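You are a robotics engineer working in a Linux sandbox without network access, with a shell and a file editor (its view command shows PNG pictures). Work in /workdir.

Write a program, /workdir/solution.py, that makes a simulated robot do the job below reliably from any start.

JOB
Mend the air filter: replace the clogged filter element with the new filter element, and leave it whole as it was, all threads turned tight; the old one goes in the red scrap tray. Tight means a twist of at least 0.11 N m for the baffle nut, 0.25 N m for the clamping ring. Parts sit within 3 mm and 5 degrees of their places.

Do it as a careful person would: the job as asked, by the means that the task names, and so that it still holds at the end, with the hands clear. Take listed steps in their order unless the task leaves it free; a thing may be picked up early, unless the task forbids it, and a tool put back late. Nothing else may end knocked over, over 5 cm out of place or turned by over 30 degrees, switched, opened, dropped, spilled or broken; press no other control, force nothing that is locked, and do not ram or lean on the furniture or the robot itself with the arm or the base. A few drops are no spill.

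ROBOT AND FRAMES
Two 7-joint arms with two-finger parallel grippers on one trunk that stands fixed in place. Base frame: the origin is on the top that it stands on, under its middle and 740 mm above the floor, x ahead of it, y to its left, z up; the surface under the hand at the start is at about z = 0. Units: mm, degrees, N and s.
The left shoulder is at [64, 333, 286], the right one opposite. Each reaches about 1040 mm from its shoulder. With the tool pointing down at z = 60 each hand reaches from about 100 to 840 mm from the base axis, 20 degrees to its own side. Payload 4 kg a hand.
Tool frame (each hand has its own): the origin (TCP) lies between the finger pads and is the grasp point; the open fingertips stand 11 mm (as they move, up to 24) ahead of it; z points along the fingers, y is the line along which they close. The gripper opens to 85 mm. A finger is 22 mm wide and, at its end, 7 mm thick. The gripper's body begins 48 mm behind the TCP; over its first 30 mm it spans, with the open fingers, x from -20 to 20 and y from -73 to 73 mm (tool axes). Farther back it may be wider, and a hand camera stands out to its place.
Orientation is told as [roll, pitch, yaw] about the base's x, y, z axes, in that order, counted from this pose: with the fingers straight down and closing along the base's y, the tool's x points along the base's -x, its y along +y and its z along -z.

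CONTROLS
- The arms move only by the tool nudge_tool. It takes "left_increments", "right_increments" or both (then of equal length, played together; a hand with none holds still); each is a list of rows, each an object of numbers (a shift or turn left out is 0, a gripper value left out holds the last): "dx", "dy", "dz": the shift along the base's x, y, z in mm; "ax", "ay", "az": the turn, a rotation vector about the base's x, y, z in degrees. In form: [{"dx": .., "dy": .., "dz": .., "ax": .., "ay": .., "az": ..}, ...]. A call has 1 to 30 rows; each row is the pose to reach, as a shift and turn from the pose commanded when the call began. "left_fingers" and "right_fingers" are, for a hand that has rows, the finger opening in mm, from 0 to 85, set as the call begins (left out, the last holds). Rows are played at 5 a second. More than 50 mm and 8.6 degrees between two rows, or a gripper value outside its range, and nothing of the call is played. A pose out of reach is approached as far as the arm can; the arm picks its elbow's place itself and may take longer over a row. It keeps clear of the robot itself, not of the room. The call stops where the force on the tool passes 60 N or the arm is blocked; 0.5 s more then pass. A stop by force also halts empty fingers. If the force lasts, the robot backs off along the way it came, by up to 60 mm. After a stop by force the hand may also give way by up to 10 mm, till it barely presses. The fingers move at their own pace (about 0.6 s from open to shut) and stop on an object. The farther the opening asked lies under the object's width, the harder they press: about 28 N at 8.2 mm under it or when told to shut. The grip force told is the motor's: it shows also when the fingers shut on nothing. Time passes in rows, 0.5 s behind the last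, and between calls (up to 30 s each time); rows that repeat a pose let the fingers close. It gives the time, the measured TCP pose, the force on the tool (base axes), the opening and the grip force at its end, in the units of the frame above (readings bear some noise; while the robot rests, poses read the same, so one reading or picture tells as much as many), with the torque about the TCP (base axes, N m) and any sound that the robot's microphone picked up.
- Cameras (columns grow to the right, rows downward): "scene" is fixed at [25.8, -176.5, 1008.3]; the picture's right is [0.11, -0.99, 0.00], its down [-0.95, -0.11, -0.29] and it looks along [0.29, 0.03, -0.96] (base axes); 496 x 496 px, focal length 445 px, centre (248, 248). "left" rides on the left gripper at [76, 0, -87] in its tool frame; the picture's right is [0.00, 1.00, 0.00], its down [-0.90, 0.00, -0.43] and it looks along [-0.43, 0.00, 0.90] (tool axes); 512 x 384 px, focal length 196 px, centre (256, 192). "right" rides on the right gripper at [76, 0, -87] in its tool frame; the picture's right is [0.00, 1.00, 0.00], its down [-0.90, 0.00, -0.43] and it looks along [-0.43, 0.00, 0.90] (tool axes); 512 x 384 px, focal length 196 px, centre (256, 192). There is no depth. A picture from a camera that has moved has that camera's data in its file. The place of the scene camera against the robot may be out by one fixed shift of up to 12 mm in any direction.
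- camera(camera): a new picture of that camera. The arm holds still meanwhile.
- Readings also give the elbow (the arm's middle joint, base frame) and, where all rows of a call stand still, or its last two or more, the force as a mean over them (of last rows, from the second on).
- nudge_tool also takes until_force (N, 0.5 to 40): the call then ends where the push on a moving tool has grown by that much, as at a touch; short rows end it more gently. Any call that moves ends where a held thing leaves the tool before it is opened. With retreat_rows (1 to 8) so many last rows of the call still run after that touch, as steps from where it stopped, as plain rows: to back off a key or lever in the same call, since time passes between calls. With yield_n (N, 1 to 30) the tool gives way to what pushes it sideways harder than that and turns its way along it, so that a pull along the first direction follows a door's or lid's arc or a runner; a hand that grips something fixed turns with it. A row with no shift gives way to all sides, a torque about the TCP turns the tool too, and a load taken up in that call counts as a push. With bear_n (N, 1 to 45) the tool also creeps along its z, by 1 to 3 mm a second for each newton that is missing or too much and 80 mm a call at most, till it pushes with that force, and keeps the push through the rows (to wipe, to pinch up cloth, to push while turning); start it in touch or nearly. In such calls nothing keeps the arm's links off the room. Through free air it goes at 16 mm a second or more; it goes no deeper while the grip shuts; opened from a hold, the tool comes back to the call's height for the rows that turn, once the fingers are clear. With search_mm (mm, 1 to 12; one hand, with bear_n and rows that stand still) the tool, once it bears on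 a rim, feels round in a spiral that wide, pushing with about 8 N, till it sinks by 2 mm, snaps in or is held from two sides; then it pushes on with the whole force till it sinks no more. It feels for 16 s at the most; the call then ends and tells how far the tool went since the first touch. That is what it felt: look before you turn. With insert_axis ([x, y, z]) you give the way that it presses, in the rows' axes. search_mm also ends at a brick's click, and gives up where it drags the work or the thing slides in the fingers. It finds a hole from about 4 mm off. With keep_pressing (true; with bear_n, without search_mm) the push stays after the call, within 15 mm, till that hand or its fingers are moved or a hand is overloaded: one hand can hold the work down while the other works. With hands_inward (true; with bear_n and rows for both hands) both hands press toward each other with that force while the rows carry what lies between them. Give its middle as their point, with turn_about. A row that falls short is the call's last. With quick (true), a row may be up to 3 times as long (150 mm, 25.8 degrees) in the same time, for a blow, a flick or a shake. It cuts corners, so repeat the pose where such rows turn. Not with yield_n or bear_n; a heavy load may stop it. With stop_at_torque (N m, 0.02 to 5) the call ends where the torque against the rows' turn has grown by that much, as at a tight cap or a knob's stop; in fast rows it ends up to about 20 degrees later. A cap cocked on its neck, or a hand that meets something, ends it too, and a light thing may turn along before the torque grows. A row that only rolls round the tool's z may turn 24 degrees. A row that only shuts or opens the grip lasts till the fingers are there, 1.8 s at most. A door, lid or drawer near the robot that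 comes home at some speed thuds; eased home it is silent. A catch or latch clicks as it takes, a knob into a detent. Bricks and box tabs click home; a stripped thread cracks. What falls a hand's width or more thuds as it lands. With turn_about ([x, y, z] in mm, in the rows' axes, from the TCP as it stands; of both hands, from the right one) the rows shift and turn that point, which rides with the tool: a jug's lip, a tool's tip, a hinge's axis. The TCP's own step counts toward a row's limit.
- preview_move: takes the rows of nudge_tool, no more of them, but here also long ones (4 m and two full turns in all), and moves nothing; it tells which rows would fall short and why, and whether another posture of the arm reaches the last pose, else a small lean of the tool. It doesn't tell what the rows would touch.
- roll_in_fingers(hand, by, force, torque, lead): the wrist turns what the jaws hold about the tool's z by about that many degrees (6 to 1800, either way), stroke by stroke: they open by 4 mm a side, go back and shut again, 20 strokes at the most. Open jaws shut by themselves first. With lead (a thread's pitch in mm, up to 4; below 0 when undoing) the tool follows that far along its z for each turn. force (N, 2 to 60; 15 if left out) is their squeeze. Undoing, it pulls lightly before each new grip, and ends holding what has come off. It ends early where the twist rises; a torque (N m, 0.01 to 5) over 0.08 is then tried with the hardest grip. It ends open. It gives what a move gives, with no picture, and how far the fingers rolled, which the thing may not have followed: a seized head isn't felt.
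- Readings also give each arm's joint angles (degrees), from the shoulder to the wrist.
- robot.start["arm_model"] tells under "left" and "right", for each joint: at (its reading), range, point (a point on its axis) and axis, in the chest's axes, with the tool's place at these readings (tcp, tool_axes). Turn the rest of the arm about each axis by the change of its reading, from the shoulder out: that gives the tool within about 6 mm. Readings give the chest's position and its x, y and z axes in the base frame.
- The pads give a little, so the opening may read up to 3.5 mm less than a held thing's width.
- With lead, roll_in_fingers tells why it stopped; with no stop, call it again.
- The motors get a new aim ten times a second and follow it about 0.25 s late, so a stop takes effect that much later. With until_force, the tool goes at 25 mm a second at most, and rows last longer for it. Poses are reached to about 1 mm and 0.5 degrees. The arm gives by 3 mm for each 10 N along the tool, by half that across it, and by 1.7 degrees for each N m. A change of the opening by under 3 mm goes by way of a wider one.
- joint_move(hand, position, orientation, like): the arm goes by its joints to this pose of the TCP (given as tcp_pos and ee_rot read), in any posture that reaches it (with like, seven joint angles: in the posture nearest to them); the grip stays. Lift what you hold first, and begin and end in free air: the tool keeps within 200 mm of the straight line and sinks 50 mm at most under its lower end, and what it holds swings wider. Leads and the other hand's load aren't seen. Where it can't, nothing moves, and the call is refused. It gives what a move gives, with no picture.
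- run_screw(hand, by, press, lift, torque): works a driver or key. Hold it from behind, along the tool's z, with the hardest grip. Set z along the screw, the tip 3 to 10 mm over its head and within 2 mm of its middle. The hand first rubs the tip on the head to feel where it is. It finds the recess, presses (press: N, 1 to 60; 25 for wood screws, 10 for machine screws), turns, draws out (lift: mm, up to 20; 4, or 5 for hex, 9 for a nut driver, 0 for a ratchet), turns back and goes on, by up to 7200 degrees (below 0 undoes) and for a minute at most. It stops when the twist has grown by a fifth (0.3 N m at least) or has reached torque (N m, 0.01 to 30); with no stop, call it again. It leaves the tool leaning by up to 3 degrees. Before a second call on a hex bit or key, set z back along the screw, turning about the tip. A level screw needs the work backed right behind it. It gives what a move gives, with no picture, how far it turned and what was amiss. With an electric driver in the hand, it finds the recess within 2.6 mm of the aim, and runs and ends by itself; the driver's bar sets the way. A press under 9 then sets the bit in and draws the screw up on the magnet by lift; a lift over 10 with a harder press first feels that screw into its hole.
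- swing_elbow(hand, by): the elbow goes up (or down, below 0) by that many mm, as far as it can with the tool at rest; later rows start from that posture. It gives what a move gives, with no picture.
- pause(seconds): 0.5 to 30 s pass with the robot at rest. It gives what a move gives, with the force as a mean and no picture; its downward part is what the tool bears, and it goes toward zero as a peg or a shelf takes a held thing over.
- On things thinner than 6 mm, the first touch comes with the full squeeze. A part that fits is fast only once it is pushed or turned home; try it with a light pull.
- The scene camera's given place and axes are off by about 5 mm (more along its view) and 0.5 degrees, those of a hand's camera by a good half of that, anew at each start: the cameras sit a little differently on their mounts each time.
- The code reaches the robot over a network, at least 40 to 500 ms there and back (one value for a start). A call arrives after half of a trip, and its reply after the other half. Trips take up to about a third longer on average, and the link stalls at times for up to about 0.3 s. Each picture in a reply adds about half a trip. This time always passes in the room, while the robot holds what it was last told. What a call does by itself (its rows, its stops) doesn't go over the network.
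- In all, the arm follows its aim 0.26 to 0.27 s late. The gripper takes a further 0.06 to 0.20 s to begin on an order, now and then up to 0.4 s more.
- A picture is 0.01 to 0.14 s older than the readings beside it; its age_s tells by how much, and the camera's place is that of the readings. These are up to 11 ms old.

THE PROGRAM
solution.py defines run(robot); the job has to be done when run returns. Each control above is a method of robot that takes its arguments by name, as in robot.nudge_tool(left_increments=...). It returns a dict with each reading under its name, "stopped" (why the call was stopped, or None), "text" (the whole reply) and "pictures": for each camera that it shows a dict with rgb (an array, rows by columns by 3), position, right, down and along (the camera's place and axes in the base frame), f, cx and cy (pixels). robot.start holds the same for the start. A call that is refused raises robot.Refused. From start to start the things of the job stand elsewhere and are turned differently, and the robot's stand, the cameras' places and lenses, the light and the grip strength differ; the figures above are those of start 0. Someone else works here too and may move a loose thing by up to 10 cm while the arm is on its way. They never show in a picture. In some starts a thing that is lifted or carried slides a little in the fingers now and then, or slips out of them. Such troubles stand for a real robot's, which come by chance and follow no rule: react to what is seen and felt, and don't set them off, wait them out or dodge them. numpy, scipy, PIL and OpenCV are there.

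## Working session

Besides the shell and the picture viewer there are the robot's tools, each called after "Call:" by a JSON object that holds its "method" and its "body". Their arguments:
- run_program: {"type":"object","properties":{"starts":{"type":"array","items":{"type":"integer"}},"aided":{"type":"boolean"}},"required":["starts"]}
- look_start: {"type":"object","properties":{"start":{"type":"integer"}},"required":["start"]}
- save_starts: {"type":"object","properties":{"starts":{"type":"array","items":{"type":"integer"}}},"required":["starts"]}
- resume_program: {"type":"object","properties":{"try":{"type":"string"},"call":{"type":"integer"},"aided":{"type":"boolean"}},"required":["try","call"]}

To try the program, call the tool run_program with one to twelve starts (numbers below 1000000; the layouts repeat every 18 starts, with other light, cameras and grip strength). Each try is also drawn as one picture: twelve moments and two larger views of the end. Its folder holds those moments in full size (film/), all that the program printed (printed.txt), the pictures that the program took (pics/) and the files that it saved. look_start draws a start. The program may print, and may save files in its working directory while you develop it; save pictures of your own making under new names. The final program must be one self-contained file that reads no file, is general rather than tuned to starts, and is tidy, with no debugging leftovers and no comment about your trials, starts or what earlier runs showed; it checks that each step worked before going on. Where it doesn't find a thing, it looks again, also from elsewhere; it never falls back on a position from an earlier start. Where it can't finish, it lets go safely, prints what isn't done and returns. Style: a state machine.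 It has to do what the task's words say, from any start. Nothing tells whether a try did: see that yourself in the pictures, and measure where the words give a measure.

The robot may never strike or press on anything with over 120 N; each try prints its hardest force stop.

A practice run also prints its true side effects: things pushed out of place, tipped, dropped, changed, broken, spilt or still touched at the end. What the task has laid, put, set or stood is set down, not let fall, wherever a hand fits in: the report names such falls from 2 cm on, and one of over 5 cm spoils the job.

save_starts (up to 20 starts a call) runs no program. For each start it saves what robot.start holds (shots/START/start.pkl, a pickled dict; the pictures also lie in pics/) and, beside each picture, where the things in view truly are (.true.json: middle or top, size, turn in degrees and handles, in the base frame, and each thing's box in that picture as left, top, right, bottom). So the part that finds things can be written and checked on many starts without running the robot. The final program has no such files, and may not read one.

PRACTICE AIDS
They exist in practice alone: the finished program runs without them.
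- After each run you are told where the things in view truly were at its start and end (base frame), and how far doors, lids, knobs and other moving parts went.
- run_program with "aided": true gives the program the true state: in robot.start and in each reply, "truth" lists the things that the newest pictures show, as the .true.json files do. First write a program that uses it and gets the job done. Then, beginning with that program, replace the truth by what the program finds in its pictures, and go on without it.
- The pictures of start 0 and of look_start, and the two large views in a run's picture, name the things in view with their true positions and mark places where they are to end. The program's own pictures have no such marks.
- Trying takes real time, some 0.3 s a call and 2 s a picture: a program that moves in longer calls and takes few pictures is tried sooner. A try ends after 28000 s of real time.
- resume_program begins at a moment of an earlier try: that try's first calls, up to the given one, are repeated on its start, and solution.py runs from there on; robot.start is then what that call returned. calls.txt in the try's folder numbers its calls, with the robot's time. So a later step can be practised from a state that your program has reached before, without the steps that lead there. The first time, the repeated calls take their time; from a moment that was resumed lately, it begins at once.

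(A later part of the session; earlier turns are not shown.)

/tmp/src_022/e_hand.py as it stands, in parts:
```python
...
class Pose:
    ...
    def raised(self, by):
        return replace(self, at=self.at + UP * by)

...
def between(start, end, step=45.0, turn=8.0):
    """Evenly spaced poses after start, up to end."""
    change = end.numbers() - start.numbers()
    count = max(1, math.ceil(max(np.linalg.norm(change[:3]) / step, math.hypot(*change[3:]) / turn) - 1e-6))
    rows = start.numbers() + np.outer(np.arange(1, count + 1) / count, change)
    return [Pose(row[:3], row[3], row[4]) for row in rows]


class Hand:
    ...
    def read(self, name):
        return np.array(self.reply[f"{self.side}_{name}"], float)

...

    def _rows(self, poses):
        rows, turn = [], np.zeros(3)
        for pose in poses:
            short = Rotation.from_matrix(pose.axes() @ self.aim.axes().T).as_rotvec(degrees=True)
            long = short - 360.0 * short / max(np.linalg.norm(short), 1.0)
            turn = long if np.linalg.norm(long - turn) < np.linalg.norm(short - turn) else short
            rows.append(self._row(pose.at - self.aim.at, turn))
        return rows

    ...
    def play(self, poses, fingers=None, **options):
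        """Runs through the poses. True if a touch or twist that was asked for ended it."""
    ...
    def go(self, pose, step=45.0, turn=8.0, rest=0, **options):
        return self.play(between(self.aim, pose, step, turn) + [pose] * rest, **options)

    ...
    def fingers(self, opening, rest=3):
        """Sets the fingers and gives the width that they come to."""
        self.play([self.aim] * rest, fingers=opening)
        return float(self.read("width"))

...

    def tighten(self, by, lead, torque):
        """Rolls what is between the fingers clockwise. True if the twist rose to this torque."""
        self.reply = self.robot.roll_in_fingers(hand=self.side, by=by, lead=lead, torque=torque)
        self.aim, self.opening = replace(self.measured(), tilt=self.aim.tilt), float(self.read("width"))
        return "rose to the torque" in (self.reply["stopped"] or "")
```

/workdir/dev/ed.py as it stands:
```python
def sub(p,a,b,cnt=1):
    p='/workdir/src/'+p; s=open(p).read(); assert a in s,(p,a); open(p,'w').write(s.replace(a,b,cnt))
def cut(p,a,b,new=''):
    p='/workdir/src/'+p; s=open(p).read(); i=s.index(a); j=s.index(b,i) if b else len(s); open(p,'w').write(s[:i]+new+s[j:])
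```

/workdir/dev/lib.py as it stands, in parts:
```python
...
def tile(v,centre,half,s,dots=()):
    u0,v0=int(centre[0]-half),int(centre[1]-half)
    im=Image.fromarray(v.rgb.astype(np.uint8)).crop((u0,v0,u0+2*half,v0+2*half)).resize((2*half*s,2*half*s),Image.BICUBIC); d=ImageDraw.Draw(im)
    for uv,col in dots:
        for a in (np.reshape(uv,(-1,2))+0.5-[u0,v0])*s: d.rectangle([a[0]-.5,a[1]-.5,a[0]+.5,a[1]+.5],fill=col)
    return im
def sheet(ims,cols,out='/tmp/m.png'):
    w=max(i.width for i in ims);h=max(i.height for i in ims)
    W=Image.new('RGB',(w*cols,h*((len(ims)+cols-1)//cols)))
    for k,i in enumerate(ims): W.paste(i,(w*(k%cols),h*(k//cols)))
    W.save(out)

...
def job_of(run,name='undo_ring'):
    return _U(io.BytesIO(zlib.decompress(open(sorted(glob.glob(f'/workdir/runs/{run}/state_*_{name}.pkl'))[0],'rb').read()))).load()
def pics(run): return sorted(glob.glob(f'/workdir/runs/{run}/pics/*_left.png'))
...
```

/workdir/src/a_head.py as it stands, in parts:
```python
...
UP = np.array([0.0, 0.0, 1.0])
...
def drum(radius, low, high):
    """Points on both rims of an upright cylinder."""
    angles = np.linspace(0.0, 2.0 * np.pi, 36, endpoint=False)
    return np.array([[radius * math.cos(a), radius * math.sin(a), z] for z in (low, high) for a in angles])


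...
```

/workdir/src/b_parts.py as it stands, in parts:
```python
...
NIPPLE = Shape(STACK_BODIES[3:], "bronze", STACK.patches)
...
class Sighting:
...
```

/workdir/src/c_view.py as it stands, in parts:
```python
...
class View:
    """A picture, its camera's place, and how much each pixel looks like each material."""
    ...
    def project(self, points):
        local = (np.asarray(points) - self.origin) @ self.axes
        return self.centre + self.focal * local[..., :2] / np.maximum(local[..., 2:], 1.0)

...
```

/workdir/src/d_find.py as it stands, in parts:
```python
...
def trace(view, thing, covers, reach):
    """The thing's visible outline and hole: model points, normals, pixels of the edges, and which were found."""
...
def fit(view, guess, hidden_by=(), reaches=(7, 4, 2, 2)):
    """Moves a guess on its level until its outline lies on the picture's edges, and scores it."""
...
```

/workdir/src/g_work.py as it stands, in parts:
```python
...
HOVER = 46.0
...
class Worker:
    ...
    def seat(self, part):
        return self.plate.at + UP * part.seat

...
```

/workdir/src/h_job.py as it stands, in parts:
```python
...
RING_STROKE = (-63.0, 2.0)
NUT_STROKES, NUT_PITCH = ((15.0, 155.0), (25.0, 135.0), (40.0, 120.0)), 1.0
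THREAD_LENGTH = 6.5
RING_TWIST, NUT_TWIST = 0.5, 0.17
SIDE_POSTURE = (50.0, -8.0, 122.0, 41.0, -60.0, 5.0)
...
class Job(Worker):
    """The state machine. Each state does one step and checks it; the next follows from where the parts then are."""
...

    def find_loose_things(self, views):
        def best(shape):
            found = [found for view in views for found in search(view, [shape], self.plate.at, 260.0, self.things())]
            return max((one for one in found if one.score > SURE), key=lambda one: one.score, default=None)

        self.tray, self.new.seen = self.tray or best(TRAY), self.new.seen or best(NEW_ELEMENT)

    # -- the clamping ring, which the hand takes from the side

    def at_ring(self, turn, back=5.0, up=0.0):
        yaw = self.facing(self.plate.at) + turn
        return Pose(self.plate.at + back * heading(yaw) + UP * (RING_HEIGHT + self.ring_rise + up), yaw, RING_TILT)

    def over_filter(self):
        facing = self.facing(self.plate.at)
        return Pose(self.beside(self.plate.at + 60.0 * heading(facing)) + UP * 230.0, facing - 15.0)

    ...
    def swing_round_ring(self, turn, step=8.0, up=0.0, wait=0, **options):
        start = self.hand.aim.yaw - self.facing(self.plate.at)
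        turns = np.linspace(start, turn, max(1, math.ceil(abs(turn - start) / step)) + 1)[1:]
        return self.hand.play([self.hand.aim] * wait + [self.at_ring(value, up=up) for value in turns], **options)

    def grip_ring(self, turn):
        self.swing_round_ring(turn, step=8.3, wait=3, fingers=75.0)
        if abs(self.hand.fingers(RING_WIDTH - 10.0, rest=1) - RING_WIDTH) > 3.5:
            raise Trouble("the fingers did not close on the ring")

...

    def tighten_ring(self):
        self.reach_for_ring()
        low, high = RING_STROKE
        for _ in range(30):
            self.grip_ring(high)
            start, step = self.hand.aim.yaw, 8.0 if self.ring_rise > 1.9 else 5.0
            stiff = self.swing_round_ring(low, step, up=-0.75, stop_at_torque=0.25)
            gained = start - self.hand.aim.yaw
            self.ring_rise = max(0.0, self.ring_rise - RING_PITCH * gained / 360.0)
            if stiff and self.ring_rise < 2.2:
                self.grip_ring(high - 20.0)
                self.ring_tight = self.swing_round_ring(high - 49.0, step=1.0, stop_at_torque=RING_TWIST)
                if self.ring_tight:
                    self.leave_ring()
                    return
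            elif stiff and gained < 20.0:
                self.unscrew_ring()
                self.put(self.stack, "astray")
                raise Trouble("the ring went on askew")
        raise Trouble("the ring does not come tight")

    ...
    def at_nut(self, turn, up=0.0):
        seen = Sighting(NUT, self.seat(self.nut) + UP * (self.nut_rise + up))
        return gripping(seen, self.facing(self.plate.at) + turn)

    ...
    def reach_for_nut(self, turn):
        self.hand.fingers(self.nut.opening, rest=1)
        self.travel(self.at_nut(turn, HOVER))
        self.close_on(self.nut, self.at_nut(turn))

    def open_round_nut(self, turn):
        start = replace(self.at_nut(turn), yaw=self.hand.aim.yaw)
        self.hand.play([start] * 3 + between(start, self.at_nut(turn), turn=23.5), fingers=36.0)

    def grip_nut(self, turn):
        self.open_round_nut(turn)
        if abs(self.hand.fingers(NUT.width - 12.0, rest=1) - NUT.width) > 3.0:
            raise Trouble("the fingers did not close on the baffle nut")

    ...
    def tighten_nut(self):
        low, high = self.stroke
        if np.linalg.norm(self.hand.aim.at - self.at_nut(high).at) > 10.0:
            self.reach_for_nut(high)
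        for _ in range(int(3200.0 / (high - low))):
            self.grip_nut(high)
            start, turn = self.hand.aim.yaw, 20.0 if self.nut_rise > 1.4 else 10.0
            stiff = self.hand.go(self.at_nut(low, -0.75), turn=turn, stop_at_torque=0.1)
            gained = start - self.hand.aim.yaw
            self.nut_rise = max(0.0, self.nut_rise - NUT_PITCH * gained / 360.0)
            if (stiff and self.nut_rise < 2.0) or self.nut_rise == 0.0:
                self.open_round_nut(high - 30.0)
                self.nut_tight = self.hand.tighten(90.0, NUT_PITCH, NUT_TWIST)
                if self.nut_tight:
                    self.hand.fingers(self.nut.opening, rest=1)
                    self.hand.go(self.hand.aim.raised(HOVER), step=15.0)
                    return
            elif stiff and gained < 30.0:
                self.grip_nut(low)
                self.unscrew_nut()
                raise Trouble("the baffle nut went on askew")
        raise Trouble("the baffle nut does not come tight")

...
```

```bash
cd /workdir; cat > /tmp/a.py <<'E'
exec(open('dev/lib.py').read())
def load(p,opening,mount):
    d=json.load(open(p.replace('.png','.json'))); d['rgb']=np.array(Image.open(p).convert('RGB')); return View(d,opening,mount)
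ims=[]
for run in sorted(glob.glob('runs/025_*')):
    run=os.path.basename(run); job=job_of(run)
    ps=pics(run); sel=[ps[-1]]+([p for p in ps if '364_' in p] if '123' in run else [])
    for p in sel:
        v=load(p,62.0,job.mount); seat=job.seat(job.stack)
        f=fit(v,Sighting(NIPPLE,seat)); print(run,p[-12:],job.plate.at,f.at-seat,round(f.score,2))
        pts,nr,px,fd=trace(v,f,(),2)
        ims.append(tile(v,v.project(seat+UP*80),55,3,[(v.project(pts),'cyan'),(v.project(drum(30,0,0)+seat),'red')]))
sheet(ims,5)
E
python3 /tmp/a.py; W=150 dev/lg 025_start123 346 392
```

```text
025_start108 442_left.png [ 199.74 -249.16    0.  ] [0.49 0.88 0.  ] 0.95
025_start109 355_left.png [ 200.47 -250.47    0.  ] [-1.02  1.19  0.  ] 0.94
025_start111 364_left.png [ 199.86 -251.18    0.  ] [1.13 0.64 0.  ] 0.92
025_start112 380_left.png [ 199.36 -249.67    0.  ] [0.63 0.74 0.  ] 0.94
025_start114 366_left.png [ 200.1  -249.29    0.  ] [0.26 0.18 0.  ] 0.85
025_start115 361_left.png [ 199.6  -299.32    0.  ] [ 0.36 -0.07  0.  ] 0.94
025_start116 345_left.png [ 199.72 -199.73    0.  ] [0.16 0.28 0.  ] 0.86
025_start118 359_left.png [ 200.   -200.79    0.  ] [0.94 0.5  0.  ] 0.93
025_start119 350_left.png [ 200.51 -299.19    0.  ] [ 0.71 -0.53  0.  ] 0.84
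025_start122 355_left.png [ 200.89 -300.34    0.  ] [0.54 0.09 0.  ] 0.69
025_start123 443_left.png [ 199.13 -250.19    0.  ] [-0.23 -0.12  0.  ] 0.92
025_start123 364_left.png [ 199.13 -250.19    0.  ] [ 4.49 -3.65  0.  ] 0.84
025_start124 377_left.png [ 200.9  -350.25    0.  ] [-0.62 -0.43  0.  ] 0.39
347 734 sight>views_of>follow [264.6,-132.0,200.1] [0.4,-0.2,179.5] w 83.6 F [-1.1,0.0,-0.2] Tz 0.0
348 sight>views_of>look PIC
## sight bowl  False lean 0.0 [199.1,-250.2,60.0] 0 0.0
349 737 costed>go_over>fingers [264.6,-132.0,200.0] [0.4,-0.2,179.4] w 62.8 F [0.3,-1.0,0.0] Tz 0.0
351 739 costed>go_over>follow [199.6,-248.9,187.7] [0.2,-0.3,178.3] w 62.8 F [0.2,-1.1,0.0] Tz -0.01
## take bowl  lean 0.0 [199.1,-250.2,60.0] 0 score 0.0 cost 0 of 36
352 740 take_from_filter>close_on>settle [199.2,-249.5,191.2] [0.2,-0.3,178.3] w 62.8 F [-0.8,0.2,-0.1] Tz 0.0
353 741 take_from_filter>close_on>settle [198.5,-250.7,192.1] [-0.3,-0.2,178.8] w 62.8 F [-0.2,-0.3,-1.4] Tz 0.0
354 742 take_from_filter>close_on>settle [199.5,-251.0,193.2] [0.3,0.2,178.3] w 62.8 F [-0.6,0.6,-1.1] Tz -0.03
355 743 take_from_filter>close_on>settle [198.8,-249.2,192.9] [0.2,0.2,178.4] w 62.8 F [0.4,-0.1,-0.2] Tz -0.01
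356 746 retrieve>take_from_filter>close_on [199.5,-249.5,147.7] [0.1,0.2,178.4] w 62.8 F [0.1,-0.4,-0.6] Tz 0.0
357 747 take_from_filter>close_on>fingers [199.0,-249.6,147.5] [0.0,-0.4,178.4] w 40.0 F [-2.9,-0.3,0.6] Tz -0.04
358 749 retrieve>take_from_filter>lift [199.1,-250.0,158.3] [0.0,-0.4,178.4] w 40.0 F [-1.4,0.3,-1.4] Tz 0.0
359 751 retrieve>take_from_filter>lift [198.1,-250.2,217.3] [0.0,-0.3,178.4] w 40.0 F [0.3,0.0,-1.1] Tz -0.02
361 755 set_down>bring_over>follow [327.8,-249.3,136.1] [-0.1,0.1,-125.2] w 40.0 F [-0.4,-0.6,-0.5] Tz 0.01
362 756 set_down>lower>settle [329.5,-250.2,134.5] [-0.1,0.0,-125.2] w 40.0 F [0.2,0.4,-0.1] Tz 0.0
363 758 park>set_down>lower [329.6,-250.8,100.6] [-0.1,0.1,-125.2] w 40.0 F [-0.7,0.5,-0.7] Tz -0.01
364 761 park>set_down>lower [329.9,-250.7,86.2] [-0.1,0.0,-125.2] w 40.0 F [0.5,0.3,0.7] Tz -0.01 stopped in row 12 (left hand): the force on the tool
365 763 set_down>let_go>fingers [330.0,-250.7,86.2] [-0.1,0.0,-125.2] w 62.0 F [-0.1,0.5,0.0] Tz 0.01
366 765 park>set_down>let_go [329.5,-251.8,133.5] [-0.1,0.0,-125.2] w 62.0 F [-0.5,0.6,-0.3] Tz -0.02
367 retrieve>park>look PIC
## STATE fit_stack after call 367
369 769 sight>views_of>follow [195.3,-153.9,205.7] [-0.1,24.0,145.0] w 62.0 F [-0.3,-0.2,0.6] Tz 0.01
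370 sight>views_of>look PIC
371 770 costed>go_over>fingers [195.4,-153.9,205.6] [-0.1,24.0,145.0] w 62.0 F [-0.7,-0.1,1.0] Tz -0.01
373 772 costed>go_over>follow [332.9,-249.1,134.4] [-0.1,0.1,115.1] w 62.0 F [0.1,0.6,-0.1] Tz -0.01
## take bowl  lean 0.0 [330.8,-249.4,0.0] 0 score 0.85 cost 0 of 36
374 fit_part>take_from_bench>look PIC
375 774 fit_stack>fit_part>take_from_bench [332.3,-247.8,133.7] [-0.1,0.1,115.1] w 62.0 F [-0.2,-0.1,0.3] Tz -0.02
376 775 take_from_bench>close_on>settle [330.8,-248.5,133.8] [0.2,-0.2,115.1] w 62.0 F [-0.7,-0.3,-1.5] Tz 0.04
377 776 take_from_bench>close_on>settle [330.2,-248.9,132.2] [-0.1,0.2,115.1] w 62.0 F [-0.8,-0.6,0.1] Tz -0.04
378 778 fit_part>take_from_bench>close_on [327.9,-249.0,86.0] [-0.1,0.1,115.1] w 62.0 F [0.3,-0.6,-0.6] Tz 0.01
379 779 take_from_bench>close_on>settle [330.1,-247.4,87.4] [-0.1,0.2,115.1] w 62.0 F [-1.3,0.5,-0.2] Tz -0.02
380 780 take_from_bench>close_on>settle [329.8,-248.4,86.1] [0.2,-0.2,115.1] w 62.0 F [0.5,0.8,0.3] Tz 0.01
381 782 take_from_bench>close_on>fingers [329.8,-248.4,86.3] [0.2,-0.2,115.1] w 39.6 F [0.0,0.7,0.3] Tz 0.01
382 784 fit_part>take_from_bench>lift [330.4,-248.5,96.6] [0.2,-0.2,115.1] w 39.6 F [-0.6,0.3,0.0] Tz 0.01
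383 786 fit_part>take_from_bench>lift [329.3,-247.5,133.2] [0.2,-0.2,115.1] w 39.6 F [-0.4,0.6,-0.8] Tz 0.01
385 789 fit_part>bring_over>follow [198.4,-252.1,217.9] [0.0,-0.1,118.5] w 39.6 F [-0.6,-0.2,-0.3] Tz 0.04
386 790 seat_held>lower>settle [199.3,-249.6,216.4] [0.0,-0.1,118.5] w 39.6 F [0.1,0.3,-0.6] Tz 0.02
387 793 fit_part>seat_held>lower [201.2,-248.7,166.7] [0.0,-0.1,118.5] w 39.6 F [-0.3,-0.6,-0.6] Tz 0.01
388 795 fit_part>seat_held>lower [198.4,-250.1,154.5] [0.0,-0.1,118.5] w 39.6 F [0.6,0.2,0.6] Tz 0.03 stopped in row 11 (left hand): the force on the 
389 807 fit_part>seat_held>feel [202.3,-251.6,147.4] [0.7,0.1,117.8] w 39.6 F [-1.4,0.8,0.2] Tz -0.01 the left tool went since the first touch: [4.1, 
390 808 fit_part>let_go>fingers [202.3,-251.6,147.3] [0.7,0.1,117.8] w 62.3 F [-0.2,0.9,1.1] Tz 0.01
391 810 fit_stack>fit_part>let_go [202.8,-251.9,193.6] [0.6,0.1,117.8] w 62.3 F [0.2,-0.4,-0.7] Tz 0.0
392 fit_stack>fit_part>look PIC
## STATE tighten_ring after call 392
```

View /tmp/m.png

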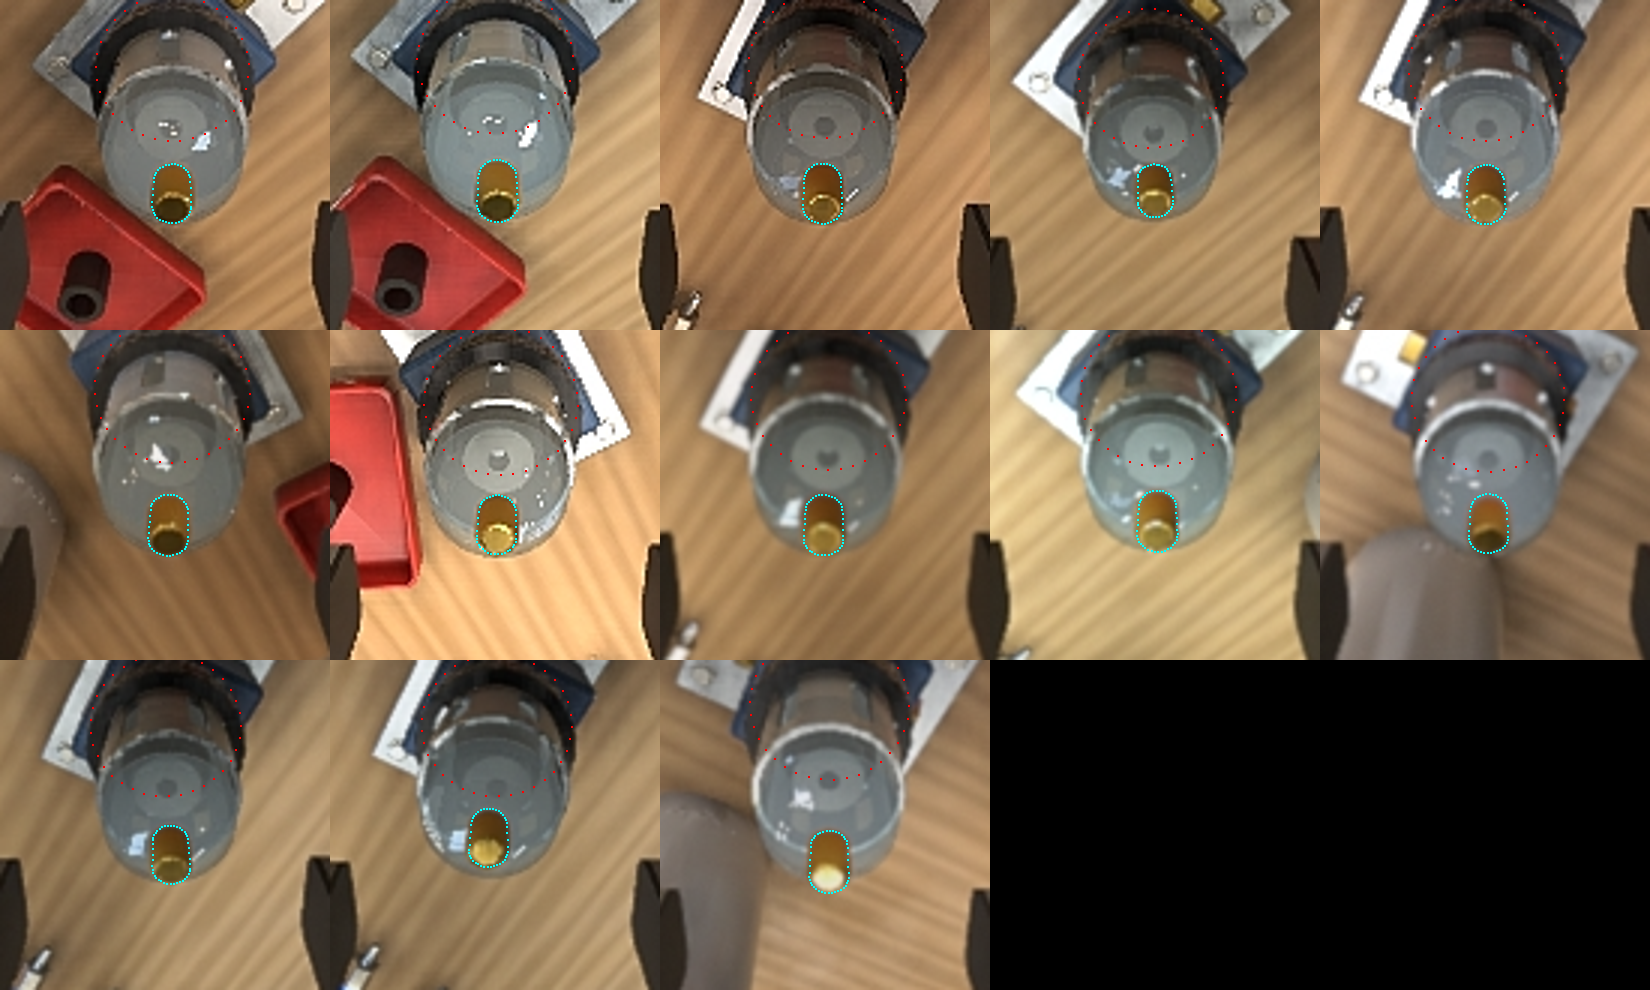

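```bash
cd /workdir; cp -r src /workdir/dev/src_025; cat dev/ed.py; python3 - <<'E'
exec(open('dev/ed.py').read())
import re
def rep(f,a,b):
    s=open(f).read(); assert s.count(a)==1,(f,a,s.count(a)); open(f,'w').write(s.replace(a,b))
rep('src/e_hand.py','''    def _rows(self, poses):
        rows, turn''','''    def twist(self, axis):
        """How hard the hand turns what it holds clockwise, about the upright through this point."""
        lever = (self.read("tcp_pos") - axis) / 1000.0
        return float((self.read("ft_torque") + np.cross(lever, self.read("force")))[2])

    def _rows(self, poses):
        rows, turn''')
rep('src/h_job.py','''                self.grip_ring(high - 20.0)
                self.ring_tight = self.swing_round_ring(high - 49.0, step=1.0, stop_at_torque=RING_TWIST)
''','''                self.ring_tight = self.wring_ring()
''')
rep('src/h_job.py','''    def tighten_ring(self):
''','''    def wring_ring(self):
        """Turns the seated ring on in small steps. True once the wrist reads the full twist three times running."""
        low, high = RING_STROKE
        self.grip_ring(high - 10.0)
        firm = 0
        for turn in np.arange(high - 12.0, low, -2.0):
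            self.swing_round_ring(turn)
            firm = firm + 1 if self.hand.twist(self.plate.at) > RING_TWIST else 0
            if firm == 3:
                return True
        return False

    def tighten_ring(self):
''')
rep('src/h_job.py','RING_TWIST, NUT_TWIST = 0.5, 0.17','RING_TWIST, NUT_TWIST = 0.4, 0.17')
E
cat > dev/x5.py <<'E'


def _yaw(self, name):
    return next((int(t['yaw']) for t in self.hand.reply.get('truth', []) if t['name'] == name), None)

def _sweep(self, label, name, pose_at, turns):
    out = []
    for turn in turns:
        self.hand.go(pose_at(turn))
        out.append(f"{_yaw(self, name)}:{self.hand.twist(self.plate.at):.2f}")
    note('SWEEP', label, *out)

_wring = Job.wring_ring
def wring_ring(self):
    ok = _wring(self)
    if ok:
        self.hand.fingers(75.0); note('SWEEP ring left at', _yaw(self, 'clamping ring'))
        self.grip_ring(-45.0)
        _sweep(self, 'ring undo', 'clamping ring', self.at_ring, np.arange(-43.5, -5.0, 1.5))
        _sweep(self, 'ring redo', 'clamping ring', self.at_ring, np.arange(-7.5, -46.0, -1.5))
    return ok
Job.wring_ring = wring_ring

_unscrew = Job.unscrew_ring
def unscrew_ring(self):
    if not self.ring_free and self.ring_rise == 0.0:
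        self.grip_ring(-60.0); note('SWEEP ring first at', _yaw(self, 'clamping ring'))
        _sweep(self, 'ring first undo', 'clamping ring', self.at_ring, np.arange(-58.5, -30.0, 1.5))
    _unscrew(self)
Job.unscrew_ring = unscrew_ring

_tn = Job.tighten_nut
def tighten_nut(self):
    _tn(self)
    low, high = self.stroke
    note('SWEEP nut left at', _yaw(self, 'baffle nut'))
    self.reach_for_nut(70.0)
    _sweep(self, 'nut undo', 'baffle nut', self.at_nut, np.arange(71.5, 110.0, 1.5))
    _sweep(self, 'nut redo', 'baffle nut', self.at_nut, np.arange(107.0, 58.0, -1.5))
    self.hand.fingers(self.nut.opening)
    self.hand.go(self.hand.aim.raised(HOVER), step=15.0)
Job.tighten_nut = tighten_nut
E
dev/build.sh dev/x5.py
```

```text
def sub(p,a,b,cnt=1):
    p='/workdir/src/'+p; s=open(p).read(); assert a in s,(p,a); open(p,'w').write(s.replace(a,b,cnt))
def cut(p,a,b,new=''):
    p='/workdir/src/'+p; s=open(p).read(); i=s.index(a); j=s.index(b,i) if b else len(s); open(p,'w').write(s[:i]+new+s[j:])
1679 solution.py
```

Call:
{"method": "run_program", "body": {"starts": [2,5,9,12,13,17], "aided": true}}

```text
start 2: the program ran to its end; ended at 922 s after 532 calls; force stops 0; side effects: none; picture: runs/026_start2/film.png
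truly, at the start (base frame, mm): new filter element middle [116.0, -214.0, 16.0], turned 102.0 degrees; filter bowl middle [200.0, -250.0, 111.0], turned -90.0 degrees; bowl guard middle [200.0, -250.0, 97.0], turned -90.0 degrees; baffle nut middle [200.0, -250.0, 106.0], turned -90.0 degrees; clamping ring middle [200.0, -250.0, 68.0], turned -90.0 degrees; red scrap tray top [260.0, -385.0, 4.0], turned -90.0 degrees; scrap tray middle [260.0, -385.0, 13.0], turned -90.0 degrees; leaflet middle [530.0, -256.0, 133.0], turned -91.0 degrees
truly, at the end (base frame, mm): filter bowl middle [200.0, -249.0, 111.0], turned -90.0 degrees; bowl guard middle [200.0, -249.0, 97.0], turned -91.0 degrees; baffle nut middle [200.0, -250.0, 106.0], turned 25.0 degrees; clamping ring middle [200.0, -250.0, 68.0], turned -88.0 degrees; clogged filter element middle [261.0, -386.0, 20.0], turned 17.0 degrees; red scrap tray top [260.0, -385.0, 4.0], turned -90.0 degrees; blue tube plug middle [189.0, -53.0, 7.0], turned -90.0 degrees; black tube plug middle [241.0, -44.0, 7.0], turned -90.0 degrees; black tube plug middle [137.0, -41.0, 7.0], turned -90.0 degrees; blue tube plug middle [85.0, -51.0, 7.0], turned -90.0 degrees; scrap tray middle [260.0, -385.0, 13.0], turned -90.0 degrees; leaflet middle [530.0, -256.0, 133.0], turned -91.0 degrees
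The filter is mended.

start 5: the program ran to its end; ended at 889 s after 515 calls; force stops 0; side effects: none; picture: runs/026_start5/film.png
truly, at the start (base frame, mm): new filter element middle [346.0, -195.0, 16.0], turned -116.0 degrees; filter bowl middle [200.0, -250.0, 111.0], turned -90.0 degrees; bowl guard middle [200.0, -250.0, 97.0], turned -90.0 degrees; baffle nut middle [200.0, -250.0, 106.0], turned -90.0 degrees; clamping ring middle [200.0, -250.0, 68.0], turned -90.0 degrees; clogged filter element middle [200.0, -250.0, 80.0], turned -90.0 degrees; red scrap tray top [260.0, -385.0, 4.0], turned -90.0 degrees; scrap tray middle [260.0, -385.0, 13.0], turned -90.0 degrees; leaflet middle [537.0, -258.0, 133.0], turned -90.0 degrees
truly, at the end (base frame, mm): filter bowl middle [199.0, -250.0, 111.0], turned 1.0 degrees; bowl guard middle [200.0, -250.0, 97.0], turned 1.0 degrees; baffle nut middle [200.0, -250.0, 106.0], turned 2.0 degrees; clamping ring middle [200.0, -250.0, 68.0], turned 12.0 degrees; clogged filter element middle [261.0, -387.0, 20.0], turned 18.0 degrees; red scrap tray top [260.0, -385.0, 4.0], turned -90.0 degrees; blue tube plug middle [189.0, -53.0, 7.0], turned -90.0 degrees; black tube plug middle [241.0, -44.0, 7.0], turned -90.0 degrees; black tube plug middle [137.0, -41.0, 7.0], turned -90.0 degrees; blue tube plug middle [85.0, -51.0, 7.0], turned -90.0 degrees; scrap tray middle [260.0, -385.0, 13.0], turned -90.0 degrees; leaflet middle [537.0, -258.0, 133.0], turned -90.0 degrees
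The filter is mended.

start 9: the program ran to its end; ended at 914 s after 521 calls; force stops 0; side effects: none; picture: runs/026_start9/film.png
truly, at the start (base frame, mm): new filter element middle [344.0, -152.0, 16.0], turned 50.0 degrees; filter bowl middle [200.0, -250.0, 111.0], turned -90.0 degrees; bowl guard middle [200.0, -250.0, 97.0], turned -90.0 degrees; baffle nut middle [200.0, -250.0, 106.0], turned -90.0 degrees; clamping ring middle [200.0, -250.0, 68.0], turned -90.0 degrees; red scrap tray top [260.0, -385.0, 4.0], turned -90.0 degrees; scrap tray middle [260.0, -385.0, 13.0], turned -90.0 degrees; leaflet middle [527.0, -254.0, 133.0], turned -90.0 degrees
truly, at the end (base frame, mm): filter bowl middle [199.0, -250.0, 111.0], turned -135.0 degrees; bowl guard middle [199.0, -250.0, 97.0], turned -136.0 degrees; baffle nut middle [200.0, -250.0, 106.0], turned 99.0 degrees; clamping ring middle [200.0, -250.0, 68.0], turned -84.0 degrees; clogged filter element middle [260.0, -386.0, 20.0], turned 10.0 degrees; red scrap tray top [260.0, -385.0, 4.0], turned -90.0 degrees; blue tube plug middle [189.0, -53.0, 7.0], turned -90.0 degrees; black tube plug middle [241.0, -44.0, 7.0], turned -90.0 degrees; black tube plug middle [137.0, -41.0, 7.0], turned -90.0 degrees; blue tube plug middle [85.0, -51.0, 7.0], turned -90.0 degrees; scrap tray middle [260.0, -385.0, 13.0], turned -90.0 degrees; leaflet middle [527.0, -254.0, 133.0], turned -90.0 degrees
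The filter is mended.

start 12: the program ran to its end; ended at 956 s after 530 calls; force stops 0; side effects: none; picture: runs/026_start12/film.png
truly, at the start (base frame, mm): new filter element middle [293.0, -229.0, 16.0], turned 10.0 degrees; filter bowl middle [200.0, -250.0, 111.0], turned -90.0 degrees; bowl guard middle [200.0, -250.0, 97.0], turned -90.0 degrees; baffle nut middle [200.0, -250.0, 106.0], turned -90.0 degrees; clamping ring middle [200.0, -250.0, 68.0], turned -90.0 degrees; red scrap tray top [260.0, -385.0, 4.0], turned -90.0 degrees; scrap tray middle [260.0, -385.0, 13.0], turned -90.0 degrees
truly, at the end (base frame, mm): filter bowl middle [201.0, -250.0, 111.0], turned -135.0 degrees; bowl guard middle [200.0, -250.0, 97.0], turned -135.0 degrees; baffle nut middle [200.0, -250.0, 106.0], turned -28.0 degrees; clamping ring middle [200.0, -250.0, 68.0], turned -87.0 degrees; clogged filter element middle [261.0, -386.0, 20.0], turned 47.0 degrees; red scrap tray top [260.0, -385.0, 4.0], turned -90.0 degrees; blue tube plug middle [189.0, -53.0, 7.0], turned -90.0 degrees; black tube plug middle [241.0, -44.0, 7.0], turned -90.0 degrees; black tube plug middle [137.0, -41.0, 7.0], turned -90.0 degrees; blue tube plug middle [85.0, -51.0, 7.0], turned -90.0 degrees; scrap tray middle [260.0, -385.0, 13.0], turned -90.0 degrees; leaflet middle [529.0, -245.0, 133.0], turned -90.0 degrees
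The filter is mended.

start 13: the program ran to its end; ended at 999 s after 527 calls; force stops 0; side effects: none; picture: runs/026_start13/film.png
truly, at the start (base frame, mm): new filter element middle [89.0, -240.0, 16.0], turned 112.0 degrees; filter bowl middle [200.0, -250.0, 111.0], turned -90.0 degrees; bowl guard middle [200.0, -250.0, 97.0], turned -90.0 degrees; baffle nut middle [200.0, -250.0, 106.0], turned -90.0 degrees; clamping ring middle [200.0, -250.0, 68.0], turned -90.0 degrees; clogged filter element middle [200.0, -250.0, 80.0], turned -90.0 degrees; red scrap tray top [260.0, -385.0, 4.0], turned -90.0 degrees; leaflet middle [531.0, -240.0, 133.0], turned -90.0 degrees; scrap tray middle [260.0, -385.0, 13.0], turned -90.0 degrees; black tube plug middle [241.0, -44.0, 7.0], turned -90.0 degrees
truly, at the end (base frame, mm): filter bowl middle [200.0, -250.0, 111.0], turned -91.0 degrees; bowl guard middle [200.0, -250.0, 97.0], turned -91.0 degrees; baffle nut middle [200.0, -250.0, 106.0], turned -27.0 degrees; clamping ring middle [200.0, -250.0, 68.0], turned -62.0 degrees; clogged filter element middle [260.0, -384.0, 20.0], turned 17.0 degrees; red scrap tray top [260.0, -385.0, 4.0], turned -90.0 degrees; blue tube plug middle [189.0, -53.0, 7.0], turned -90.0 degrees; black tube plug middle [137.0, -41.0, 7.0], turned -90.0 degrees; blue tube plug middle [85.0, -51.0, 7.0], turned -90.0 degrees; scrap tray middle [260.0, -385.0, 13.0], turned -90.0 degrees; leaflet middle [531.0, -240.0, 133.0], turned -90.0 degrees
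The filter is mended.

start 17: the program ran to its end; ended at 937 s after 526 calls; force stops 0; side effects: none; picture: runs/026_start17/film.png
truly, at the start (base frame, mm): new filter element middle [230.0, -141.0, 16.0], turned -13.0 degrees; filter bowl middle [200.0, -250.0, 111.0], turned -90.0 degrees; bowl guard middle [200.0, -250.0, 97.0], turned -90.0 degrees; baffle nut middle [200.0, -250.0, 106.0], turned -90.0 degrees; clamping ring middle [200.0, -250.0, 68.0], turned -90.0 degrees; red scrap tray top [260.0, -385.0, 4.0], turned -90.0 degrees; leaflet middle [501.0, -248.0, 133.0], turned -96.0 degrees; piping chart middle [544.0, 200.0, 133.0], turned -90.0 degrees; scrap tray middle [260.0, -385.0, 13.0], turned -90.0 degrees; black tube plug middle [241.0, -44.0, 7.0], turned -90.0 degrees; blue tube plug middle [189.0, -53.0, 7.0], turned -90.0 degrees
truly, at the end (base frame, mm): filter bowl middle [199.0, -250.0, 111.0], turned -2.0 degrees; bowl guard middle [200.0, -250.0, 97.0], turned -2.0 degrees; baffle nut middle [200.0, -250.0, 106.0], turned -3.0 degrees; clamping ring middle [200.0, -250.0, 68.0], turned 26.0 degrees; clogged filter element middle [261.0, -386.0, 20.0], turned 9.0 degrees; red scrap tray top [260.0, -385.0, 4.0], turned -90.0 degrees; blue tube plug middle [189.0, -53.0, 7.0], turned -90.0 degrees; black tube plug middle [241.0, -44.0, 7.0], turned -90.0 degrees; black tube plug middle [137.0, -41.0, 7.0], turned -90.0 degrees; blue tube plug middle [85.0, -51.0, 7.0], turned -90.0 degrees; scrap tray middle [260.0, -385.0, 13.0], turned -90.0 degrees; leaflet middle [501.0, -248.0, 133.0], turned -96.0 degrees
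The filter is mended.
```

```bash
cd /workdir; for d in runs/026_*; do echo "== $d"; grep SWEEP $d/log.txt | sed 's/## SWEEP //; s/0\./\./g' | cut -c1-330; echo -n "wring: "; grep "wring_ring>swing_round_ring" $d/log.txt | sed 's/.*Tz \([-0-9.]*\)\( clarin\[[-0-9]*,[-0-9]*,[0-9]*,\([-0-9]*\).*\)\?.*/\1@\3/' | tr '\n' ' '; echo; done
```

```text
== runs/026_start12
ring first at -90
ring first undo -88:.03 -87:-.09 -85:-.02 -84:-.06 -82:-.06 -81:.03 -79:.01 -78:-.01 -76:.02 -75:.01 -73:.04 -72:.01 -70:.05 -69:.02 -67:.01 -66:-.04 -64:.03 -63:.02 -61:.04
nut left at -13
nut undo -13:-.14 -13:-.06 -13:-.09 -13:-.12 -12:-.13 -11:-.09 -9:-.13 -8:-.08 -6:-.06 -5:-.07 -3:-.04 -2:-.09 0:.01 1:.00 2:-.06 4:-.05 5:-.04 7:-.02 8:.04 10:.01 11:-.02 13:-.02 14:-.01 16:.01 17:.02 18:-.01
nut redo 17:.00 15:-.04 14:-.01 12:-.02 11:.01 9:.02 8:.03 6:.02 5:.01 3:.01 2:.02 0:.06 -1:.06 -3:.08 -4:.05 -6:.15 -7:.02 -9:.09 -10:.14 -12:.18 -13:.18 -14:.13 -16:.14 -17:.19 -18:.20 -20:.26 -21:.22 -23:.19 -24:.24 -25:.31 -26:.36 -27:.31 -28:.35
ring left at -89
ring undo -89:-.59 -87:-.53 -85:-.33 -84:-.38 -82:-.31 -81:-.26 -79:-.26 -78:-.20 -76:-.02 -75:-.08 -73:.05 -71:-.08 -70:-.05 -68:.02 -67:-.03 -65:-.01 -64:-.02 -62:-.02 -61:.07 -59:.04 -58:.03 -56:-.05 -55:-.02 -53:-.05 -52:-.09 -50:.06
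ring redo -52:.05 -53:.02 -54:.02 -56:-.01 -58:.01 -59:.01 -61:.04 -62:.03 -64:.02 -65:.01 -67:.01 -68:.01 -70:.08 -71:.02 -72:.08 -74:.06 -75:.19 -76:.23 -78:.24 -79:.24 -80:.32 -82:.29 -83:.39 -85:.48 -86:.53 -87:.59
wring: 0.52@-85 0.5@-87 0.73@-89 
== runs/026_start13
ring first at -90
ring first undo -89:-.09 -87:-.12 -86:.05 -84:-.06 -83:.00 -81:-.01 -80:.03 -78:-.02 -77:.10 -75:.02 -74:.06 -73:.05 -71:.04 -69:.06 -68:.05 -66:.01 -65:.06 -63:-.01 -62:-.04
nut left at -12
nut undo -12:-.14 -12:-.08 -11:-.07 -11:-.08 -11:-.14 -10:-.19 -9:-.13 -8:-.11 -7:-.09 -5:-.08 -4:-.04 -2:-.09 -1:-.05 1:-.05 2:-.01 4:-.04 5:.01 6:-.03 8:-.01 10:-.01 11:-.04 13:-.00 14:.04 16:-.00 17:-.03 19:.02
nut redo 17:-.02 15:-.01 14:.01 12:.02 10:-.00 9:.02 7:.03 6:-.02 5:.00 3:.00 1:.02 0:.01 -1:.05 -3:.06 -4:.05 -6:.11 -7:.10 -9:.18 -10:.12 -11:.18 -13:.09 -14:.19 -16:.20 -17:.15 -18:.22 -20:.19 -21:.25 -22:.12 -23:.27 -24:.22 -25:.29 -26:.37 -27:.34
ring left at -58
ring undo -58:-.47 -58:-.35 -58:-.34 -58:-.37 -57:-.45 -56:-.44 -54:-.41 -53:-.35 -51:-.30 -50:-.26 -48:-.24 -47:-.22 -45:-.18 -44:-.12 -42:-.12 -40:-.05 -39:-.02 -37:.01 -36:.07 -34:.01 -33:.02 -31:.01 -30:-.05 -29:.02 -27:-.04 -25:-.01
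ring redo -27:.01 -28:.03 -30:-.00 -31:-.01 -33:-.03 -35:.01 -36:.03 -37:.08 -39:-.06 -40:.05 -42:.07 -43:.14 -45:.15 -46:.10 -48:.23 -49:.26 -51:.34 -52:.35 -53:.33 -55:.45 -56:.53 -57:.32 -59:.49 -60:.75 -61:.86 -62:.91
wring: 0.12@-54 0.48@-55 0.43@-57 0.52@-58 
== runs/026_start17
ring first at -90
ring first undo -88:-.12 -87:.04 -86:-.06 -84:-.09 -83:.03 -81:.04 -79:.01 -78:.01 -76:-.03 -75:-.03 -73:.04 -72:-.02 -70:.05 -69:.02 -67:.03 -66:-.01 -65:-.01 -63:-.00 -61:.01
nut left at -1
nut undo 0:-.19 1:-.08 3:-.15 4:-.16 6:-.11 7:-.12 9:-.06 10:-.07 12:-.09 13:-.04 15:-.06 16:.04 18:-.03 20:-.01 21:-.04 23:-.00 24:-.03 25:-.02 27:-.03 29:-.00 30:.03 31:-.02 33:-.03 34:-.03 36:-.03 37:.03
nut redo 36:-.00 34:-.03 33:.02 31:-.01 30:.01 28:.04 27:-.02 25:-.01 24:-.00 22:.00 21:-.01 19:.01 18:.01 17:.03 15:.02 14:.06 12:.02 11:.04 10:.06 8:.08 7:.14 6:.08 6:.06 5:.12 5:.04 5:.08 4:.10 3:.17 1:.19 0:.13 -1:.15 -2:.17 -3:.14
ring left at 26
ring undo 26:-.57 27:-.57 28:-.45 30:-.42 32:-.37 33:-.31 35:-.25 36:-.14 38:-.15 39:-.17 41:-.06 42:-.12 44:-.08 46:-.01 47:-.01 49:-.04 50:.03 52:.01 53:.03 55:-.01 56:.04 57:.01 59:.02 60:-.02 62:-.07 64:-.05
ring redo 62:.04 61:-.03 59:.04 57:.02 56:-.03 55:.04 53:-.03 52:.00 50:.04 49:.07 47:.05 46:.10 44:.05 43:.05 42:.14 40:.19 39:.13 37:.21 36:.25 34:-.00 33:.36 32:.32 30:.34 29:.51 28:.50 26:.65
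wring: 0.51@29 0.68@27 0.67@26 
== runs/026_start2
ring first at -89
ring first undo -88:-.02 -86:-.09 -85:-.07 -83:.02 -82:.00 -80:.02 -79:.03 -77:.02 -76:-.02 -74:.02 -73:-.01 -71:.06 -70:.07 -68:.02 -67:-.04 -65:-.00 -64:.03 -62:.06 -61:.02
nut left at 26
nut undo 27:-.07 29:-.08 30:-.09 32:-.13 33:-.09 35:-.06 37:-.07 38:-.03 40:-.03 41:-.04 43:-.03 44:-.01 45:-.00 47:-.04 48:-.05 50:-.02 52:.03 53:.02 55:-.00 56:.01 58:-.03 59:-.01 61:-.01 62:-.01 64:-.01 65:-.02
nut redo 63:-.01 62:-.01 60:.03 59:-.00 57:.03 56:.04 54:.03 53:.03 51:.02 50:.01 48:.03 47:-.01 46:.01 44:.01 42:-.01 41:.03 39:.05 38:.11 37:.07 35:.07 34:.11 32:.08 31:.11 30:.16 28:.16 27:.10 26:.14 26:.13 26:.11 26:.06 26:.06 25:.07 25:.12
ring left at -89
ring undo -89:-.57 -87:-.42 -86:-.38 -84:-.37 -82:-.29 -81:-.27 -80:-.26 -78:-.14 -76:-.20 -75:-.15 -74:-.07 -72:-.02 -70:-.03 -69:.03 -67:.04 -66:-.02 -64:-.05 -62:-.03 -61:-.08 -60:.02 -58:.08 -56:-.02 -55:.02 -54:.02 -52:.02 -51:-.05
ring redo -52:.02 -53:-.01 -55:.03 -56:.03 -58:.01 -59:.01 -61:.03 -62:.05 -64:.04 -65:-.04 -67:-.03 -68:-.01 -70:.05 -71:.05 -73:.10 -74:.11 -76:.15 -77:.19 -78:.20 -80:.19 -81:.29 -83:.34 -84:.44 -85:.41 -87:.51 -88:.54
wring: 0.33@-82 0.33@-84 0.41@-86 0.54@-88 0.6@-89 
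== runs/026_start5
ring first at -89
ring first undo -88:-.13 -87:-.08 -85:-.08 -83:.02 -82:.03 -80:.02 -79:.01 -77:.02 -76:.05 -74:-.07 -73:.01 -71:.01 -70:-.02 -68:.05 -67:-.02 -65:-.03 -64:.03 -62:-.01 -61:-.03
nut left at 17
nut undo 17:-.02 17:-.14 17:-.05 18:-.10 19:-.00 20:-.12 21:.01 23:-.02 25:-.09 26:-.10 27:-.04 29:-.03 30:-.02 32:-.02 33:-.04 35:-.01 36:.01 38:.00 39:-.02 40:.01 42:-.02 44:-.02 45:-.01 47:-.04 48:-.01 49:-.01
nut redo 47:.04 46:-.01 45:.04 43:.05 41:-.02 40:-.01 38:.02 37:.02 35:-.01 34:.03 32:.03 31:.02 29:.04 28:.05 27:.06 25:.06 23:.01 22:.06 21:.08 19:.14 18:.11 16:.19 15:.18 13:.15 12:.22 11:.12 9:.24 8:.23 7:.28 5:.25 4:.27 3:.23 2:.34
ring left at 11
ring undo 12:-.54 13:-.41 15:-.40 16:-.30 18:-.23 20:-.15 21:-.17 23:-.21 24:-.09 26:-.11 27:-.11 29:.02 30:.04 32:-.09 34:-.01 35:-.03 36:-.05 38:.01 39:-.02 41:.04 43:.02 44:-.05 46:.02 47:-.01 48:-.01 50:.04
ring redo 49:-.00 47:-.07 45:-.03 44:.05 43:.00 41:-.00 40:-.03 38:-.02 36:.03 35:-.02 33:.02 32:-.03 30:-.01 29:.03 28:.07 26:.12 25:.19 23:.11 22:.23 20:.27 19:.25 18:.29 16:.40 15:.42 13:.42 12:.59
wring: 0.4@15 0.47@13 0.57@11 
== runs/026_start9
ring first at -90
ring first undo -89:-.15 -87:-.10 -86:-.01 -84:-.05 -83:-.06 -81:-.02 -80:-.02 -78:-.00 -77:-.01 -75:.01 -74:-.01 -72:.02 -71:.03 -69:-.02 -68:-.00 -66:-.00 -65:.03 -63:.02 -62:-.01
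nut left at 110
nut undo 112:-.10 113:-.13 115:-.07 116:-.08 117:-.11 119:-.02 120:-.03 122:-.06 123:-.04 125:-.01 126:.02 128:-.01 129:-.05 131:-.01 132:-.05 134:-.01 135:.01 137:.01 138:-.03 140:-.01 141:-.02 143:-.01 144:.02 146:-.01 147:.02 148:.05
nut redo 146:.02 145:.05 144:.01 142:.02 141:.03 139:.06 137:.02 136:-.00 135:-.00 133:.03 131:-.00 130:-.00 128:.01 127:.02 125:-.04 124:.05 122:.06 121:.09 119:.02 118:.09 117:.12 115:.11 114:.12 112:.09 111:.10 109:.10 108:.12 106:.17 105:.19 103:.17 102:.16 101:.23 99:.28
ring left at -81
ring undo -81:-.30 -81:-.04 -81:-.51 -80:-.34 -78:-.41 -76:-.33 -75:-.31 -73:-.28 -72:-.16 -70:-.15 -69:-.14 -67:-.12 -65:-.10 -64:-.05 -63:-.02 -61:-.04 -60:-.02 -58:-.04 -57:.01 -55:-.00 -54:-.03 -52:-.05 -51:.07 -49:.04 -48:.03 -46:-.03
ring redo -48:-.02 -49:-.01 -50:.02 -52:-.02 -54:.02 -55:-.02 -56:.01 -58:-.04 -60:-.05 -61:-.00 -63:-.03 -64:.06 -66:.09 -67:.07 -69:.11 -70:.09 -71:.24 -73:.21 -74:.28 -76:.39 -77:.40 -79:.45 -80:.42 -81:.46 -83:.69 -84:.77
wring: 0.44@-78 0.49@-80 0.6@-81 
```

```bash
cd /workdir; python3 - <<'E'
exec(open('dev/ed.py').read())
cut('e_hand.py','\n    def tighten(self, by, lead, torque):',None,'\n\n')
cut('h_job.py','    def wring_ring(self):','    def tighten_ring(self):')
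sub('h_job.py','''                self.ring_tight = self.wring_ring()
''','''                self.grip_ring(high)
                self.ring_tight = self.wring(self.at_ring, high, low, RING_TWIST)
''')
sub('h_job.py','''                self.open_round_nut(high - 30.0)
                self.nut_tight = self.hand.tighten(90.0, NUT_PITCH, NUT_TWIST)
                if self.nut_tight:
                    self.hand.fingers(self.nut.opening, rest=1)
''','''                self.grip_nut(high)
                self.nut_tight = self.wring(self.at_nut, high, high - 70.0, NUT_TWIST)
                if self.nut_tight:
                    self.hand.fingers(self.nut.opening)
''')
sub('h_job.py','''    def open_round_nut(self, turn):
        start = replace(self.at_nut(turn), yaw=self.hand.aim.yaw)
        self.hand.play([start] * 3 + between(start, self.at_nut(turn), turn=23.5), fingers=36.0)

    def grip_nut(self, turn):
        self.open_round_nut(turn)
''','''    def grip_nut(self, turn):
        start = replace(self.at_nut(turn), yaw=self.hand.aim.yaw)
        self.hand.play([start] * 3 + between(start, self.at_nut(turn), turn=23.5), fingers=36.0)
''')
sub('h_job.py','RING_TWIST, NUT_TWIST = 0.4, 0.17','''RING_TWIST, NUT_TWIST = 0.25, 0.11
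TWIST_AIM, TWIST_LEAST = 1.8, 1.25      # times the twist that counts as tight''')
sub('h_job.py','''    # -- the clamping ring, which the hand takes from the side
''','''    # -- either thread

    def wring(self, pose_at, start, end, tight):
        """Turns a gripped, seated part on in small steps, reading the twist. True if it is then tight."""
        readings, most = [], 0.0
        for turn in np.arange(start - 2.0, end, -2.0):
            self.hand.go(pose_at(turn))
            readings.append(self.hand.twist(self.plate.at))
            most = max(most, sum(readings[-4:]) / 4.0)
            if most > TWIST_AIM * tight:
                break
        print(f"Turned with {most:.2f} N m; {tight} N m is tight.")
        return most > TWIST_LEAST * tight

    # -- the clamping ring, which the hand takes from the side
''')
E
tail -12 src/e_hand.py; head -3 src/f_bench.py
cat > dev/x5.py <<'E'


def _yaw(self, name):
    return next((int(t['yaw']) for t in self.hand.reply.get('truth', []) if t['name'] == name), None)

def _sweep(self, label, name, pose_at, turns):
    out = []
    for turn in turns:
        self.hand.go(pose_at(turn))
        out.append(f"{_yaw(self, name)}:{self.hand.twist(self.plate.at):.2f}")
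    note('SWEEP', label, *out)

_wring = Job.wring
def wring(self, pose_at, start, end, tight):
    ok = _wring(self, pose_at, start, end, tight)
    if ok and tight == RING_TWIST:
        self.hand.fingers(75.0); note('SWEEP ring left at', _yaw(self, 'clamping ring'))
        self.grip_ring(-45.0)
        _sweep(self, 'ring undo', 'clamping ring', self.at_ring, np.arange(-43.0, -15.0, 2.0))
    if ok and tight == NUT_TWIST:
        self.hand.fingers(40.0); note('SWEEP nut left at', _yaw(self, 'baffle nut'))
        self.grip_nut(70.0)
        _sweep(self, 'nut undo', 'baffle nut', self.at_nut, np.arange(72.0, 116.0, 2.0))
        self.grip_nut(start); ok = _wring(self, pose_at, start, end, tight); note('SWEEP nut again at', _yaw(self, 'baffle nut'))
    return ok
Job.wring = wring
E
dev/build.sh dev/x5.py
```

```text
    def fingers(self, opening, rest=3):
        """Sets the fingers and gives the width that they come to."""
        self.play([self.aim] * rest, fingers=opening)
        return float(self.read("width"))

    def feel(self, width, force):
        """Presses down and feels round in a spiral for the hole or the seat."""
        self._nudge(self._rows([self.aim] * 3), bear_n=force, search_mm=width, insert_axis=[0.0, 0.0, -1.0])
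        self.aim = replace(self.aim, at=self.read("tcp_pos"))


# ---------------------------------------------------------------- room to move

CELL = 5.0
1658 solution.py
```

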